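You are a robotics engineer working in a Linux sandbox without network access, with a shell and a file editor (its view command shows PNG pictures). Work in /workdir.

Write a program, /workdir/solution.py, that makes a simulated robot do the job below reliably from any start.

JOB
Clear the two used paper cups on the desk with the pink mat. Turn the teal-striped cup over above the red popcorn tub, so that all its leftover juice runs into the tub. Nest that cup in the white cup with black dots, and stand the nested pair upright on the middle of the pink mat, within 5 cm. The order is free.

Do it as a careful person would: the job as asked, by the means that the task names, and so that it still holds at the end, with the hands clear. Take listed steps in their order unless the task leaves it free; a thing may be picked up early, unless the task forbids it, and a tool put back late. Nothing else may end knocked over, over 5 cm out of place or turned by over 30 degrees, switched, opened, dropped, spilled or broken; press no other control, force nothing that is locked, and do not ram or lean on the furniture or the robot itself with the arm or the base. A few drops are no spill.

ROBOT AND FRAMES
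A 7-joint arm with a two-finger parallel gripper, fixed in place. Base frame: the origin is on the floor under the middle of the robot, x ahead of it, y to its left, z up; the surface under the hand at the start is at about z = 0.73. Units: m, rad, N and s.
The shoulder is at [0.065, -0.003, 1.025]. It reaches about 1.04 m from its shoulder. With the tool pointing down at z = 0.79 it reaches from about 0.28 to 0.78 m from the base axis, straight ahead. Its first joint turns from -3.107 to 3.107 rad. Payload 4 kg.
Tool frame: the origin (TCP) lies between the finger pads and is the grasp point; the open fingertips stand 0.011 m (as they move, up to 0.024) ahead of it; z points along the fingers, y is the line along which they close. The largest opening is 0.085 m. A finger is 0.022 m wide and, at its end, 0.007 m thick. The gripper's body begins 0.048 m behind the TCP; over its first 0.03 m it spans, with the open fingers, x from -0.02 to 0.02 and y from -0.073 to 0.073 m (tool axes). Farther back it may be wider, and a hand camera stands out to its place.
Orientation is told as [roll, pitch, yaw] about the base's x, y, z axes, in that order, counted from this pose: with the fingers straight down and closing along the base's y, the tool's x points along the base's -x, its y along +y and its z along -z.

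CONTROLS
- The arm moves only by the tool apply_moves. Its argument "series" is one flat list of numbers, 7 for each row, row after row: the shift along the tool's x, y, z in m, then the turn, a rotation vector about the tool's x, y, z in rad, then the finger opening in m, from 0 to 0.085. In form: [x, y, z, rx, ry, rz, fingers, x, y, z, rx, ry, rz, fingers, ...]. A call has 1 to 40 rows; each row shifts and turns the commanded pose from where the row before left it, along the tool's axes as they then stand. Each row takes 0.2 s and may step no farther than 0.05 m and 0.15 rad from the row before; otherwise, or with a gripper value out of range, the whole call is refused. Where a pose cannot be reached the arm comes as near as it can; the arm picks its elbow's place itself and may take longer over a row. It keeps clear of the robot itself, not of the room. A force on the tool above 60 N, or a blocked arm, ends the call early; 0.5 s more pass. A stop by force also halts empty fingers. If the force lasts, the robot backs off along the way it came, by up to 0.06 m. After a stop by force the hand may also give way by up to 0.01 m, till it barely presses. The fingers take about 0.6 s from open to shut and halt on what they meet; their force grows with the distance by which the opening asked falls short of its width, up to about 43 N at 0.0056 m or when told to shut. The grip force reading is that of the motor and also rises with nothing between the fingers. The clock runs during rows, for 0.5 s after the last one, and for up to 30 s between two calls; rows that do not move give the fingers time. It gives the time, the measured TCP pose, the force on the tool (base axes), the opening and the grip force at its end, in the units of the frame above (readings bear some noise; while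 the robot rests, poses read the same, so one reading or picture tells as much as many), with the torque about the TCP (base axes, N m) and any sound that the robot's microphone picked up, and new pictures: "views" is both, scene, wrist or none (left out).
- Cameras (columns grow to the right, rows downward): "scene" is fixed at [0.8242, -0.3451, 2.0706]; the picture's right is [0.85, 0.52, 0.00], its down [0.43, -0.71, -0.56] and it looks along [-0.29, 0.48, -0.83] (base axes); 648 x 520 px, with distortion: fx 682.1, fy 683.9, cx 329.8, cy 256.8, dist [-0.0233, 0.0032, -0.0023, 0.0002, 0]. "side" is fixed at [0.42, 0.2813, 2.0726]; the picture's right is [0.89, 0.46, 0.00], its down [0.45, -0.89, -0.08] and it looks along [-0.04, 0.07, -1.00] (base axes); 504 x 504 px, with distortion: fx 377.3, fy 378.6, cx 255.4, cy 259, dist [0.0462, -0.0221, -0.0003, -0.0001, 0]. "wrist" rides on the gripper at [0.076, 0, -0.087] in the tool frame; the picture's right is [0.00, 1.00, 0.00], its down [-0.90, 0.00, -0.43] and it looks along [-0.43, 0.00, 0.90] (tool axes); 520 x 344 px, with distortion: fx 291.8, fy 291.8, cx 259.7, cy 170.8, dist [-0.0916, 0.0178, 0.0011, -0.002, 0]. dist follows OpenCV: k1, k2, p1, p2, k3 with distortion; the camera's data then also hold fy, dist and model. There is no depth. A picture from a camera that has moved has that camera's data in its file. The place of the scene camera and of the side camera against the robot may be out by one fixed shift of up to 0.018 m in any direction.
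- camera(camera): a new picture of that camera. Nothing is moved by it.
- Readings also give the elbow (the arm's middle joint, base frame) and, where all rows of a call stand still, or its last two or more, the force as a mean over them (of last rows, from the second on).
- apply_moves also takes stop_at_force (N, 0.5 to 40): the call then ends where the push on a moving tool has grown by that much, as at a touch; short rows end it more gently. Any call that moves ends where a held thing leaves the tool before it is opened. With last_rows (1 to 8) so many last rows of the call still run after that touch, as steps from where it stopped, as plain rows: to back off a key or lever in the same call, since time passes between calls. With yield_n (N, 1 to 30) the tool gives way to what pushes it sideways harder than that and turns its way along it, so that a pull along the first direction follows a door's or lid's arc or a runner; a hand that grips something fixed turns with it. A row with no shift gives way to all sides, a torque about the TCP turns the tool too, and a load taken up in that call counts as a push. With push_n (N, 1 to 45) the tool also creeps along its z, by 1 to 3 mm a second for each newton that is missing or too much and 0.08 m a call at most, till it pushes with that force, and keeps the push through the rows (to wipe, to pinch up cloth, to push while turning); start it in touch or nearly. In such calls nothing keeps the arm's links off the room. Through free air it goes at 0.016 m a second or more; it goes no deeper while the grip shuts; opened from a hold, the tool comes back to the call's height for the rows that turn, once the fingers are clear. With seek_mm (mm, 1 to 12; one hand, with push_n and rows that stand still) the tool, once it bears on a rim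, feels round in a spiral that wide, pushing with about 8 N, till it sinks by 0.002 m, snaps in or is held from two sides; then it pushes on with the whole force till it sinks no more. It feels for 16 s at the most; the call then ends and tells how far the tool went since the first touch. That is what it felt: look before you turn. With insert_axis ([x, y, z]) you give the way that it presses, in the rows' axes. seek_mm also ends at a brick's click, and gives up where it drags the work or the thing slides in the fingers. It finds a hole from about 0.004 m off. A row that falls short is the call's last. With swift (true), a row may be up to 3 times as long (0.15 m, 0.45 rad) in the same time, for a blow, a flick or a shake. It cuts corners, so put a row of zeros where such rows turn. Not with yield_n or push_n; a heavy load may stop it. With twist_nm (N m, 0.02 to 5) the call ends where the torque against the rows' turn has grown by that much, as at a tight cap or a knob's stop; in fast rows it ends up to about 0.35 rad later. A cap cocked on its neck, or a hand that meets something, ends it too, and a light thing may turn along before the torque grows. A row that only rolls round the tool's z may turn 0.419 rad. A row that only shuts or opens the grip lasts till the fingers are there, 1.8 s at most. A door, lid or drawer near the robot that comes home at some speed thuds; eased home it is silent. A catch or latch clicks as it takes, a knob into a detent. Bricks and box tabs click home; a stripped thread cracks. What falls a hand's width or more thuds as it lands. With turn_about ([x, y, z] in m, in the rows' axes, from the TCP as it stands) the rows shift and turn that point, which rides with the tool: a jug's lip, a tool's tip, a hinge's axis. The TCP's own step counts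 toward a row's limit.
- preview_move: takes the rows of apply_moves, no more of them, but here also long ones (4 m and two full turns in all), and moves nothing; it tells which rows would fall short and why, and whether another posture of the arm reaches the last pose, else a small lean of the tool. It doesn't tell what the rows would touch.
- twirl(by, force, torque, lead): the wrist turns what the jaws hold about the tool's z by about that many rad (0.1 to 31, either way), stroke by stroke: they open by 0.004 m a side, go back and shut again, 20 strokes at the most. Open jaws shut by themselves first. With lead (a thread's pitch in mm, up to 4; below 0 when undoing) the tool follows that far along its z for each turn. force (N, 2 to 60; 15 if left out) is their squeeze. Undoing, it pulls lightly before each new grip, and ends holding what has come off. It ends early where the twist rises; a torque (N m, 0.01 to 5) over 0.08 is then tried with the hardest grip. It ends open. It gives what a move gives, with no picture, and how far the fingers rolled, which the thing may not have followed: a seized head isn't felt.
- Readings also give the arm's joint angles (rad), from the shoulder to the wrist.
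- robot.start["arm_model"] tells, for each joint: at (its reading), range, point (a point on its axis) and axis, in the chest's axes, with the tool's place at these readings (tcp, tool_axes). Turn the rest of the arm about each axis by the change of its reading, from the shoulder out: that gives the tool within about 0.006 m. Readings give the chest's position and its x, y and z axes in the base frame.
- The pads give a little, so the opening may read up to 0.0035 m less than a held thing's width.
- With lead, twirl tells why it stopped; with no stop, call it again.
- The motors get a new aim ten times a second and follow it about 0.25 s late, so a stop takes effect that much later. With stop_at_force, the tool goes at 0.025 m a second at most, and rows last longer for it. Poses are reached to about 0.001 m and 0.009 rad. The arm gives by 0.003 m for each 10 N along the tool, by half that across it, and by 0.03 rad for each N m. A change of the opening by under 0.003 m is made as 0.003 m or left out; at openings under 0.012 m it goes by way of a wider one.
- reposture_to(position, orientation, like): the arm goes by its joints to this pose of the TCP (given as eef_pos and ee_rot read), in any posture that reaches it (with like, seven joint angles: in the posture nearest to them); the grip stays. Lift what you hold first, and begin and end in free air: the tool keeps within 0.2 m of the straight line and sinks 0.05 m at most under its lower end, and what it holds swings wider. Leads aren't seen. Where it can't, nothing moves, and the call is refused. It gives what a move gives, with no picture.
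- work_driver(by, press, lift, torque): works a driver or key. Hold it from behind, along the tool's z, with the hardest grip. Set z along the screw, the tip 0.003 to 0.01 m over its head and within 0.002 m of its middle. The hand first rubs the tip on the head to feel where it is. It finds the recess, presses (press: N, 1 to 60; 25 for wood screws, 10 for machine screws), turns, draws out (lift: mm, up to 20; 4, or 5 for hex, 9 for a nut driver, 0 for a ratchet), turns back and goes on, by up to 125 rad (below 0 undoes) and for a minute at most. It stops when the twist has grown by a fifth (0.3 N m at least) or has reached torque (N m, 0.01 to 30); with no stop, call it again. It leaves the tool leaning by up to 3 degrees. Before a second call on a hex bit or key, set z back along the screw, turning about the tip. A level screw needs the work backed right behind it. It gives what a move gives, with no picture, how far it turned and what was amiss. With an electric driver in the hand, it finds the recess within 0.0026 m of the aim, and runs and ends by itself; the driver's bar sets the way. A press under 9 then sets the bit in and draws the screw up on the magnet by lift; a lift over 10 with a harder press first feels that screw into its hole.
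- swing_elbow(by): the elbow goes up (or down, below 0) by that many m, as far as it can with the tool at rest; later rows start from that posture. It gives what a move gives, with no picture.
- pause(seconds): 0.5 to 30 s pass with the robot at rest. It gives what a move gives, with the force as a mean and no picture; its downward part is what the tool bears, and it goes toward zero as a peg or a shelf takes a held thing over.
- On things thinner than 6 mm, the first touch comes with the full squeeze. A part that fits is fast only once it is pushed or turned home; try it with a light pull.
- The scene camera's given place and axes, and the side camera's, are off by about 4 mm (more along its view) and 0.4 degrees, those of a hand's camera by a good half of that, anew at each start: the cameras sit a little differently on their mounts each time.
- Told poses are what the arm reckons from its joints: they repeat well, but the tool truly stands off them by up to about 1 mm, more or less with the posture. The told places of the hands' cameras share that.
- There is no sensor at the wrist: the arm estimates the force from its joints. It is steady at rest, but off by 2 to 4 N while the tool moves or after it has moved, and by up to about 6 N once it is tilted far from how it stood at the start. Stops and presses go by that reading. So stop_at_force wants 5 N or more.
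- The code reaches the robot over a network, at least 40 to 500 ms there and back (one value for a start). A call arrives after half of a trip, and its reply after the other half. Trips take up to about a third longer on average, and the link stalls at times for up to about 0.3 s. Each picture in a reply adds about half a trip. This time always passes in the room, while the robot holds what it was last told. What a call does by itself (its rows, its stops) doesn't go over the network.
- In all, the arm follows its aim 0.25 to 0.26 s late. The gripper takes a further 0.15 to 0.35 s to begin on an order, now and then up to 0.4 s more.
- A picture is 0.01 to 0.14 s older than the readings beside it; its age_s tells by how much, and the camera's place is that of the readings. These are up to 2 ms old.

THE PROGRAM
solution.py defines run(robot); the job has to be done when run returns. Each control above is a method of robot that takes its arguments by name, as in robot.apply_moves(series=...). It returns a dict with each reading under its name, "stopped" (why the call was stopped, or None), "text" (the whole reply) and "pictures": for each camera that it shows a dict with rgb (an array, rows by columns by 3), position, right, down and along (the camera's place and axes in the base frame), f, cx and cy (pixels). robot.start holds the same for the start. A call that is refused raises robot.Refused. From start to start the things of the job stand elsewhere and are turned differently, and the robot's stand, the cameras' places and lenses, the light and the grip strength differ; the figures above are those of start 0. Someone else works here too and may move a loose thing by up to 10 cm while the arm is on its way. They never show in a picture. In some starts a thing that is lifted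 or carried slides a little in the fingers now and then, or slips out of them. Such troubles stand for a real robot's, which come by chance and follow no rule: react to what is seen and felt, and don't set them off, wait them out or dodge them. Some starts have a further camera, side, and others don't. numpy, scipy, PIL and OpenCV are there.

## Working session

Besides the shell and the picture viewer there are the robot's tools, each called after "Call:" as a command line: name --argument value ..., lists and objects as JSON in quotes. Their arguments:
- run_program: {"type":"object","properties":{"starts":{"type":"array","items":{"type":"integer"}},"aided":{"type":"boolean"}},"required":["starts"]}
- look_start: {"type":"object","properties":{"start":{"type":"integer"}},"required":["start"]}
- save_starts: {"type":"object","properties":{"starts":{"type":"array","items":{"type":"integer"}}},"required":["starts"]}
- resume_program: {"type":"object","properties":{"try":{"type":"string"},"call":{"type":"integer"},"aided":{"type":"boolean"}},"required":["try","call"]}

Start 0 reads:
time_s: 0.0
eef_pos: [0.2861, 0.3597, 1.0909]
ee_rot: [0.0, 0.0, 0.0]
ft_force: [0.0, 0.0, 0.0]
moment: [0.0, 0.0, 0.0]
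width: 0.0851
finger_force: 0.2
joint angles: [1.007, 0.271, 0.002, 1.396, 0.0, 1.477, 2.136]
elbow: [0.124, 0.0919, 1.4301]
chest position: [0.0, -0.0001, 1.0248]
chest axes: [[1.0, -0.0002, 0.0], [0.0002, 1.0, 0.0], [0.0, 0.0, 1.0]]
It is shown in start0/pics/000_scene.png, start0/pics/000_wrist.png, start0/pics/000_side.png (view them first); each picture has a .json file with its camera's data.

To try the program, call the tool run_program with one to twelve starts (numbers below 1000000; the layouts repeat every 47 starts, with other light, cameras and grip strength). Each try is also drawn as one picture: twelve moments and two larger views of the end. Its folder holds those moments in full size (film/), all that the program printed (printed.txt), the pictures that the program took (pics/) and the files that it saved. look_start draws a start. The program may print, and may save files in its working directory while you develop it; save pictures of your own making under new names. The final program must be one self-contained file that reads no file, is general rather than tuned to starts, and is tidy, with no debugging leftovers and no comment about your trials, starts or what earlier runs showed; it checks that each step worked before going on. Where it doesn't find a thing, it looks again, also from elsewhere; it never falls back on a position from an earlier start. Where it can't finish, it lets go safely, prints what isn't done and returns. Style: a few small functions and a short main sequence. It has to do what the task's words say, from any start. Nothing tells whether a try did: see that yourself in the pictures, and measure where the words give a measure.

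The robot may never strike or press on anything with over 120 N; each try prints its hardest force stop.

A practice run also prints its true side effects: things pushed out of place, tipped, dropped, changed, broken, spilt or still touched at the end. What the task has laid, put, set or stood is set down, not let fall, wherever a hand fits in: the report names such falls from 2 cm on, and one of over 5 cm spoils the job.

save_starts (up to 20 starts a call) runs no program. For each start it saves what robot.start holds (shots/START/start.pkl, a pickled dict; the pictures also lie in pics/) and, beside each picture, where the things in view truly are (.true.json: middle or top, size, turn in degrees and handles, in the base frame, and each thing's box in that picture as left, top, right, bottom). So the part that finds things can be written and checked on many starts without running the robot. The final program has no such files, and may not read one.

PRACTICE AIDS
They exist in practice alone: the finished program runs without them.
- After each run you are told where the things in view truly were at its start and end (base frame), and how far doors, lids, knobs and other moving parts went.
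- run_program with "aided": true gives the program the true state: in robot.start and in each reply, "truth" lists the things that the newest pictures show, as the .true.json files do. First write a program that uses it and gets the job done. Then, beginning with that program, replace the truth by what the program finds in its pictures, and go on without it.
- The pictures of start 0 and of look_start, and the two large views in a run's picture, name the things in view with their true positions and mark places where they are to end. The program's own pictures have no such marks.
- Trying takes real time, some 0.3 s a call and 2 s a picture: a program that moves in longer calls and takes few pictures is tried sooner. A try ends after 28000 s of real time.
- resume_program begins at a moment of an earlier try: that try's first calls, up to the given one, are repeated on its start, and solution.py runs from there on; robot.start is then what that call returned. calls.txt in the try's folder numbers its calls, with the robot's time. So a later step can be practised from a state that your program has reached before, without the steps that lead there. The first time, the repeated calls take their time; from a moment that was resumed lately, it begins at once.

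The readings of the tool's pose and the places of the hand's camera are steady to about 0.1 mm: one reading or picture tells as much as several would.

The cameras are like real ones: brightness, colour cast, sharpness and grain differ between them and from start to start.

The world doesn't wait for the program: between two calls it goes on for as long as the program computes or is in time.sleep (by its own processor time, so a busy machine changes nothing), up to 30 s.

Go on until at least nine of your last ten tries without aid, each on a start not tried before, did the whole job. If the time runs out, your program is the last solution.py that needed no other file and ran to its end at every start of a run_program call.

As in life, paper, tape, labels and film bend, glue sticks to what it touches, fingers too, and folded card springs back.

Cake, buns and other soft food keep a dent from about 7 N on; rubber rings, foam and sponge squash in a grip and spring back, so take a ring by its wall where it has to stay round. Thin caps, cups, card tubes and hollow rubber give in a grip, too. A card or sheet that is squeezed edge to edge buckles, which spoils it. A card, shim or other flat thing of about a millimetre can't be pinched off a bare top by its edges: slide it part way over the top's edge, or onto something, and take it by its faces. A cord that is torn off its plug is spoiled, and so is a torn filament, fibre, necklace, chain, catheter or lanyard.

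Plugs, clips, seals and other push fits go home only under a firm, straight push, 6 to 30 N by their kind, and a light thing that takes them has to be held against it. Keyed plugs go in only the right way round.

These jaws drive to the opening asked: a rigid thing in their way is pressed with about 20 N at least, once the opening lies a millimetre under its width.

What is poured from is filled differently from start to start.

```bash
cd /workdir; ls -laR . | head -50; cat start0/pics/*.json; nproc; python3 -c "import cv2, scipy, numpy; print(cv2.__version__, scipy.__version__, numpy.__version__)"
```

```text
.:
total 16
drwxr-xr-x  4 agent agent 4096 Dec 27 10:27 .
drwxr-xr-x 22 root  root  4096 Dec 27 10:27 ..
drwxr-xr-x  2 agent agent 4096 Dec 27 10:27 pics
drwxr-xr-x  3 agent agent 4096 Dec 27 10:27 start0

./pics:
total 8
drwxr-xr-x 2 agent agent 4096 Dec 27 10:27 .
drwxr-xr-x 4 agent agent 4096 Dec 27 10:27 ..

./start0:
total 12
drwxr-xr-x 3 agent agent 4096 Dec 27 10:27 .
drwxr-xr-x 4 agent agent 4096 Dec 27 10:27 ..
drwxr-xr-x 2 agent agent 4096 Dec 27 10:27 pics

./start0/pics:
total 1100
drwxr-xr-x 2 agent agent   4096 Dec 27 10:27 .
drwxr-xr-x 3 agent agent   4096 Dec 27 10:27 ..
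-rw-r--r-- 1 agent agent    275 Jan  1  1970 000_scene.json
-rw-r--r-- 1 agent agent 495863 Jan  1  1970 000_scene.png
-rw-r--r-- 1 agent agent    272 Jan  1  1970 000_side.json
-rw-r--r-- 1 agent agent 364545 Jan  1  1970 000_side.png
-rw-r--r-- 1 agent agent    272 Jan  1  1970 000_wrist.json
-rw-r--r-- 1 agent agent 235761 Jan  1  1970 000_wrist.png
{"position": [0.8242, -0.3451, 2.0706], "right": [0.8548, 0.5189, 0.0], "down": [0.4292, -0.707, -0.5621], "along": [-0.2917, 0.4805, -0.827], "f": 682.1, "cx": 329.8, "cy": 256.8, "fy": 683.9, "dist": [-0.0233, 0.0032, -0.0023, 0.0002, 0], "model": "radial", "age_s": 0.098}{"position": [0.42, 0.2813, 2.0726], "right": [0.89, 0.456, 0.0], "down": [0.4544, -0.8869, -0.0836], "along": [-0.0381, 0.0744, -0.9965], "f": 377.3, "cx": 255.4, "cy": 259.0, "fy": 378.6, "dist": [0.0462, -0.0221, -0.0003, -0.0001, 0], "model": "radial", "age_s": 0.039}{"position": [0.211, 0.3602, 1.1764], "right": [0.0002, 1.0, 0.0001], "down": [0.9032, -0.0003, 0.4291], "along": [0.4291, 0.0001, -0.9032], "f": 291.8, "cx": 259.7, "cy": 170.8, "fy": 291.8, "dist": [-0.0916, 0.0178, 0.0011, -0.002, 0], "model": "radial", "age_s": 0.043}2
4.12.0 1.16.1 2.3.5
```

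View /workdir/start0/pics/000_scene.png

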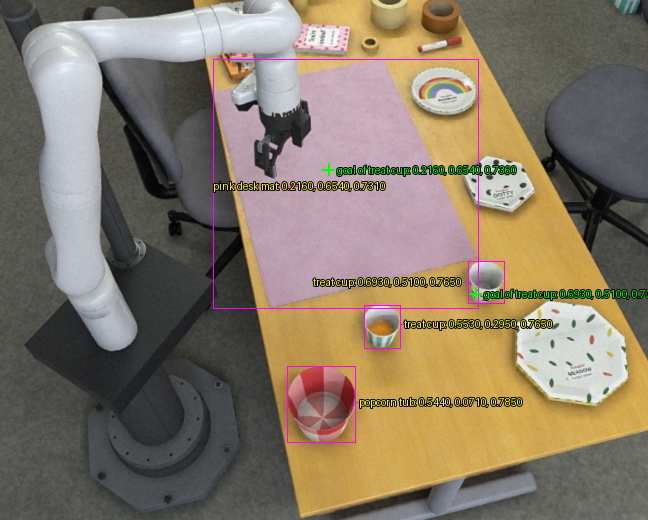

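View /workdir/start0/pics/000_wrist.png

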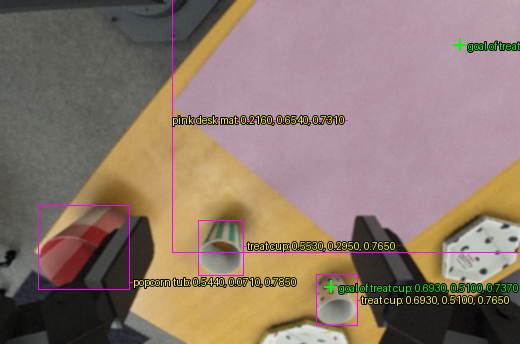

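View /workdir/start0/pics/000_side.png

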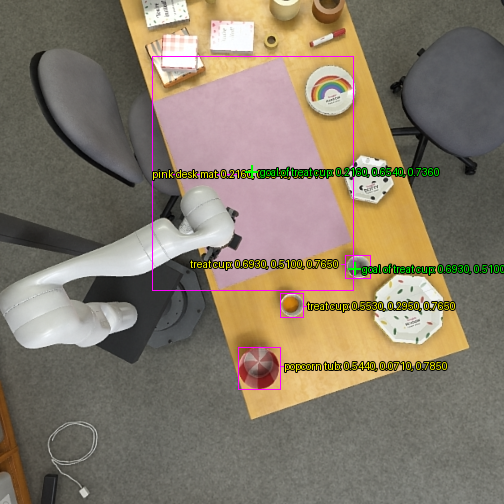

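Call:
save_starts --starts '[0,1,2,3,4,5,6,7,8,9,10,11,12,13,14,15,16,17,18,19]'

```text
shots/0: start.pkl, pics/000_scene.true.json, pics/000_wrist.true.json, pics/000_side.true.json
shots/1: start.pkl, pics/000_scene.true.json, pics/000_wrist.true.json, pics/000_side.true.json
shots/2: start.pkl, pics/000_scene.true.json, pics/000_wrist.true.json, pics/000_side.true.json
shots/3: start.pkl, pics/000_scene.true.json, pics/000_wrist.true.json, pics/000_side.true.json
shots/4: start.pkl, pics/000_scene.true.json, pics/000_wrist.true.json, pics/000_side.true.json
shots/5: start.pkl, pics/000_scene.true.json, pics/000_wrist.true.json, pics/000_side.true.json
shots/6: start.pkl, pics/000_scene.true.json, pics/000_wrist.true.json, pics/000_side.true.json
shots/7: start.pkl, pics/000_scene.true.json, pics/000_wrist.true.json, pics/000_side.true.json
shots/8: start.pkl, pics/000_scene.true.json, pics/000_wrist.true.json, pics/000_side.true.json
shots/9: start.pkl, pics/000_scene.true.json, pics/000_wrist.true.json, pics/000_side.true.json
shots/10: start.pkl, pics/000_scene.true.json, pics/000_wrist.true.json, pics/000_side.true.json
shots/11: start.pkl, pics/000_scene.true.json, pics/000_wrist.true.json, pics/000_side.true.json
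shots/12: start.pkl, pics/000_scene.true.json, pics/000_wrist.true.json, pics/000_side.true.json
shots/13: start.pkl, pics/000_scene.true.json, pics/000_wrist.true.json, pics/000_side.true.json
shots/14: start.pkl, pics/000_scene.true.json, pics/000_wrist.true.json, pics/000_side.true.json
shots/15: start.pkl, pics/000_scene.true.json, pics/000_wrist.true.json, pics/000_side.true.json
shots/16: start.pkl, pics/000_scene.true.json, pics/000_wrist.true.json, pics/000_side.true.json
shots/17: start.pkl, pics/000_scene.true.json, pics/000_wrist.true.json, pics/000_side.true.json
shots/18: start.pkl, pics/000_scene.true.json, pics/000_wrist.true.json, pics/000_side.true.json
shots/19: start.pkl, pics/000_scene.true.json, pics/000_wrist.true.json, pics/000_side.true.json
```

```bash
cd /workdir; ls shots/0/pics shots/1/pics; cat shots/0/pics/000_scene.true.json; echo; python3 -c "
import pickle
d=pickle.load(open('shots/0/start.pkl','rb'))
for k,v in d.items():
    if k=='pictures':
        for c,p in v.items(): print(c,{a:(b.shape if a=='rgb' else b) for a,b in p.items()})
    else: print(k,':',v)
"
```

```text
shots/0/pics:
000_scene.json
000_scene.png
000_scene.true.json
000_side.json
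000_side.png
000_side.true.json
000_wrist.json
000_wrist.png
000_wrist.true.json

shots/1/pics:
000_scene.json
000_scene.png
000_scene.true.json
000_side.json
000_side.png
000_side.true.json
000_wrist.json
000_wrist.png
000_wrist.true.json
{"time_s": 0.0, "things": [{"name": "treat cup", "centre": [0.553, 0.295, 0.765], "size": [0.076, 0.074, 0.07], "yaw": 139.0, "tilt": 0, "foot_top_z": [0.73, 0.8], "box": [364, 305, 400, 348]}, {"name": "popcorn tub", "centre": [0.544, 0.071, 0.785], "size": [0.13, 0.127, 0.11], "yaw": 32.0, "tilt": 0, "foot_top_z": [0.73, 0.84], "box": [287, 366, 355, 442]}, {"name": "treat cup", "centre": [0.693, 0.51, 0.765], "size": [0.076, 0.074, 0.07], "yaw": 59.0, "tilt": 0, "foot_top_z": [0.73, 0.8], "box": [468, 261, 504, 303]}, {"name": "pink desk mat", "centre": [0.216, 0.654, 0.731], "size": [0.5, 0.72, 0.003], "yaw": 47.0, "tilt": 0, "foot_top_z": [0.73, 0.733], "box": [213, 59, 478, 308]}]}
stopped : None
text : time_s: 0.0
eef_pos: [0.2861, 0.3597, 1.0909]
ee_rot: [0.0, 0.0, 0.0]
ft_force: [0.0, 0.0, 0.0]
moment: [0.0, 0.0, 0.0]
width: 0.0851
finger_force: 0.2
joint angles: [1.007, 0.271, 0.002, 1.396, 0.0, 1.477, 2.136]
elbow: [0.124, 0.0919, 1.4301]
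chest position: [0.0, -0.0001, 1.0248]
chest axes: [[1.0, -0.0002, 0.0], [0.0002, 1.0, 0.0], [0.0, 0.0, 1.0]]
time_s : 0.0
eef_pos : [0.2861, 0.3597, 1.0909]
ee_rot : [0.0, 0.0, 0.0]
ft_force : [0.0, 0.0, 0.0]
moment : [0.0, 0.0, 0.0]
width : 0.0851
finger_force : 0.2
joint angles : [1.007, 0.271, 0.002, 1.396, 0.0, 1.477, 2.136]
elbow : [0.124, 0.0919, 1.4301]
chest position : [0.0, -0.0001, 1.0248]
chest axes : [[1.0, -0.0002, 0.0], [0.0002, 1.0, 0.0], [0.0, 0.0, 1.0]]
scene {'position': array([ 0.8242, -0.3451,  2.0706]), 'right': array([0.8548, 0.5189, 0.    ]), 'down': array([ 0.4292, -0.707 , -0.5621]), 'along': array([-0.2917,  0.4805, -0.827 ]), 'f': 682.1, 'cx': 329.8, 'cy': 256.8, 'fy': 683.9, 'dist': array([-0.0233,  0.0032, -0.0023,  0.0002,  0.    ]), 'model': 'radial', 'age_s': 0.098, 'rgb': (520, 648, 3)}
wrist {'position': array([0.211 , 0.3602, 1.1764]), 'right': array([2.e-04, 1.e+00, 1.e-04]), 'down': array([ 9.032e-01, -3.000e-04,  4.291e-01]), 'along': array([ 4.291e-01,  1.000e-04, -9.032e-01]), 'f': 291.8, 'cx': 259.7, 'cy': 170.8, 'fy': 291.8, 'dist': array([-0.0916,  0.0178,  0.0011, -0.002 ,  0.    ]), 'model': 'radial', 'age_s': 0.043, 'rgb': (344, 520, 3)}
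side {'position': array([0.42  , 0.2813, 2.0726]), 'right': array([0.89 , 0.456, 0.   ]), 'down': array([ 0.4544, -0.8869, -0.0836]), 'along': array([-0.0381,  0.0744, -0.9965]), 'f': 377.3, 'cx': 255.4, 'cy': 259.0, 'fy': 378.6, 'dist': array([ 0.0462, -0.0221, -0.0003, -0.0001,  0.    ]), 'model': 'radial', 'age_s': 0.039, 'rgb': (504, 504, 3)}
arm_model : {'at': [1.00775, 0.26965, 0.00192, 1.39626, -0.00052, 1.47585, 2.13576], 'range': [[-3.05433, 3.05433], [-2.19911, 2.19911], [-3.05433, 3.05433], [0.03491, 2.53073], [-3.05433, 3.05433], [-2.04204, 2.04204], [-3.05433, 3.05433]], 'point': [[0.06, 0.0, -0.1284], [0.0645, -0.0029, 0.0], [0.0999, 0.0411, 0.2028], [0.1244, 0.0919, 0.4055], [0.2301, 0.2706, 0.3857], [0.2864, 0.3598, 0.3757], [0.2862, 0.3598, 0.2082]], 'axis': [[0.0, 0.0, 1.0], [-0.8456, 0.5338, 0.0], [-0.1422, -0.2253, -0.9639], [-0.8446, 0.5354, -0.0005], [-0.533, -0.8408, 0.0951], [-0.8446, 0.5354, -0.0001], [0.0001, 0.0002, 1.0]], 'slides': [False, False, False, False, False, False, False], 'tcp': [0.2862, 0.3598, 0.0662], 'tool_axes': [[-1.0, 0.0001, 0.0001], [0.0001, 1.0, -0.0002], [-0.0001, -0.0002, -1.0]]}
```

```bash
cd /workdir; mkdir -p dev; cat > dev/mont.py <<'E'
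import pickle,sys,numpy as np,cv2
def mont(ims,cols):
    h=max(i.shape[0] for i in ims);w=max(i.shape[1] for i in ims)
    rows=(len(ims)+cols-1)//cols
    M=np.zeros((rows*h,cols*w,3),np.uint8)
    for k,i in enumerate(ims):
        r,c=divmod(k,cols);M[r*h:r*h+i.shape[0],c*w:c*w+i.shape[1]]=i
    return M
if __name__=='__main__':
    cam=sys.argv[1];a,b=int(sys.argv[2]),int(sys.argv[3])
    ims=[]
    for s in range(a,b):
        d=pickle.load(open(f'shots/{s}/start.pkl','rb'))
        if cam not in d['pictures']: continue
        im=d['pictures'][cam]['rgb'][:,:,::-1].copy()
        cv2.putText(im,str(s),(5,25),0,1,(0,255,255),2)
        ims.append(im)
    cv2.imwrite(sys.argv[4],mont(ims,3))
E
python3 dev/mont.py scene 1 10 dev/m1.png; python3 dev/mont.py scene 10 19 dev/m2.png; python3 dev/mont.py wrist 0 12 dev/m3.png
python3 -c "
import pickle,json
for s in range(20):
    d=pickle.load(open(f'shots/{s}/start.pkl','rb'))
    print(s,list(d['pictures']),d['eef_pos'],d['ee_rot'],d['pictures']['scene']['position'],d['pictures']['scene']['rgb'].shape)
"
```

```text
0 ['scene', 'wrist', 'side'] [0.2861, 0.3597, 1.0909] [0.0, 0.0, 0.0] [ 0.8242 -0.3451  2.0706] (520, 648, 3)
1 ['scene', 'wrist', 'side'] [0.3498, 0.1386, 1.1371] [0.0, 0.0, 0.0] [ 0.9702 -0.0998  1.6816] (520, 648, 3)
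2 ['scene', 'wrist', 'side'] [0.376, 0.0212, 1.1966] [0.002, -0.002, -0.003] [-0.4229  0.7666  1.8708] (520, 648, 3)
3 ['scene', 'wrist', 'side'] [0.3734, 0.0453, 1.1871] [0.0, 0.0, 0.002] [ 0.8708 -0.6716  1.7292] (520, 648, 3)
4 ['scene', 'wrist', 'side'] [0.374, -0.0387, 1.1583] [0.0, 0.0, -0.002] [ 0.8285 -0.2877  1.7671] (520, 648, 3)
5 ['scene', 'wrist', 'side'] [0.3743, -0.0394, 1.1267] [0.0, 0.0, 0.0] [1.1716 0.5294 1.6517] (520, 648, 3)
6 ['scene', 'wrist', 'side'] [0.3754, 0.0233, 1.1523] [0.002, -0.001, -0.004] [-0.2981  0.9555  1.8679] (520, 648, 3)
7 ['scene', 'wrist', 'side'] [0.3281, 0.3268, 1.114] [0.002, 0.0, 0.0] [1.143  0.1836 1.6216] (520, 648, 3)
8 ['scene', 'wrist', 'side'] [0.3698, 0.0745, 1.2092] [0.007, -0.001, -0.007] [ 0.8941 -0.6326  1.8367] (520, 648, 3)
9 ['scene', 'wrist', 'side'] [0.4143, 0.1993, 1.0913] [0.0, 0.0, 0.0] [0.1242 1.1192 1.8558] (520, 648, 3)
10 ['scene', 'wrist', 'side'] [0.1028, 0.3621, 1.0912] [0.0, 0.0, 0.0] [ 0.565  -0.3035  1.7527] (520, 648, 3)
11 ['scene', 'wrist', 'side'] [0.1452, 0.3469, 1.0908] [0.0, 0.0, -0.002] [0.9246 0.2378 1.8715] (520, 648, 3)
12 ['scene', 'wrist', 'side'] [0.2841, 0.3217, 1.1129] [0.0, 0.0, -0.005] [0.956  0.5244 1.8382] (520, 648, 3)
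13 ['scene', 'wrist', 'side'] [0.4044, 0.2196, 1.1162] [0.0, -0.002, -0.002] [0.0439 1.3945 1.6317] (520, 648, 3)
14 ['scene', 'wrist', 'side'] [0.1301, 0.3532, 1.0912] [0.0, 0.0, 0.0] [0.7    1.0437 1.8299] (520, 648, 3)
15 ['scene', 'wrist', 'side'] [0.2776, 0.2543, 1.194] [0.0, -0.002, -0.002] [1.017  0.1954 1.8546] (520, 648, 3)
16 ['scene', 'wrist', 'side'] [0.4596, -0.0218, 1.1181] [-0.005, -0.001, -0.007] [-0.2596  0.9776  1.8124] (520, 648, 3)
17 ['scene', 'wrist', 'side'] [0.1182, 0.3571, 1.192] [-0.002, 0.0, 0.0] [0.583  1.3532 1.6069] (520, 648, 3)
18 ['scene', 'wrist', 'side'] [0.372, -0.0557, 1.2056] [-0.001, -0.002, 0.002] [-0.171   1.2649  1.6416] (520, 648, 3)
19 ['scene', 'wrist', 'side'] [0.3758, 0.0199, 1.1723] [0.002, 0.0, 0.0] [0.4914 0.8471 1.8341] (520, 648, 3)
```

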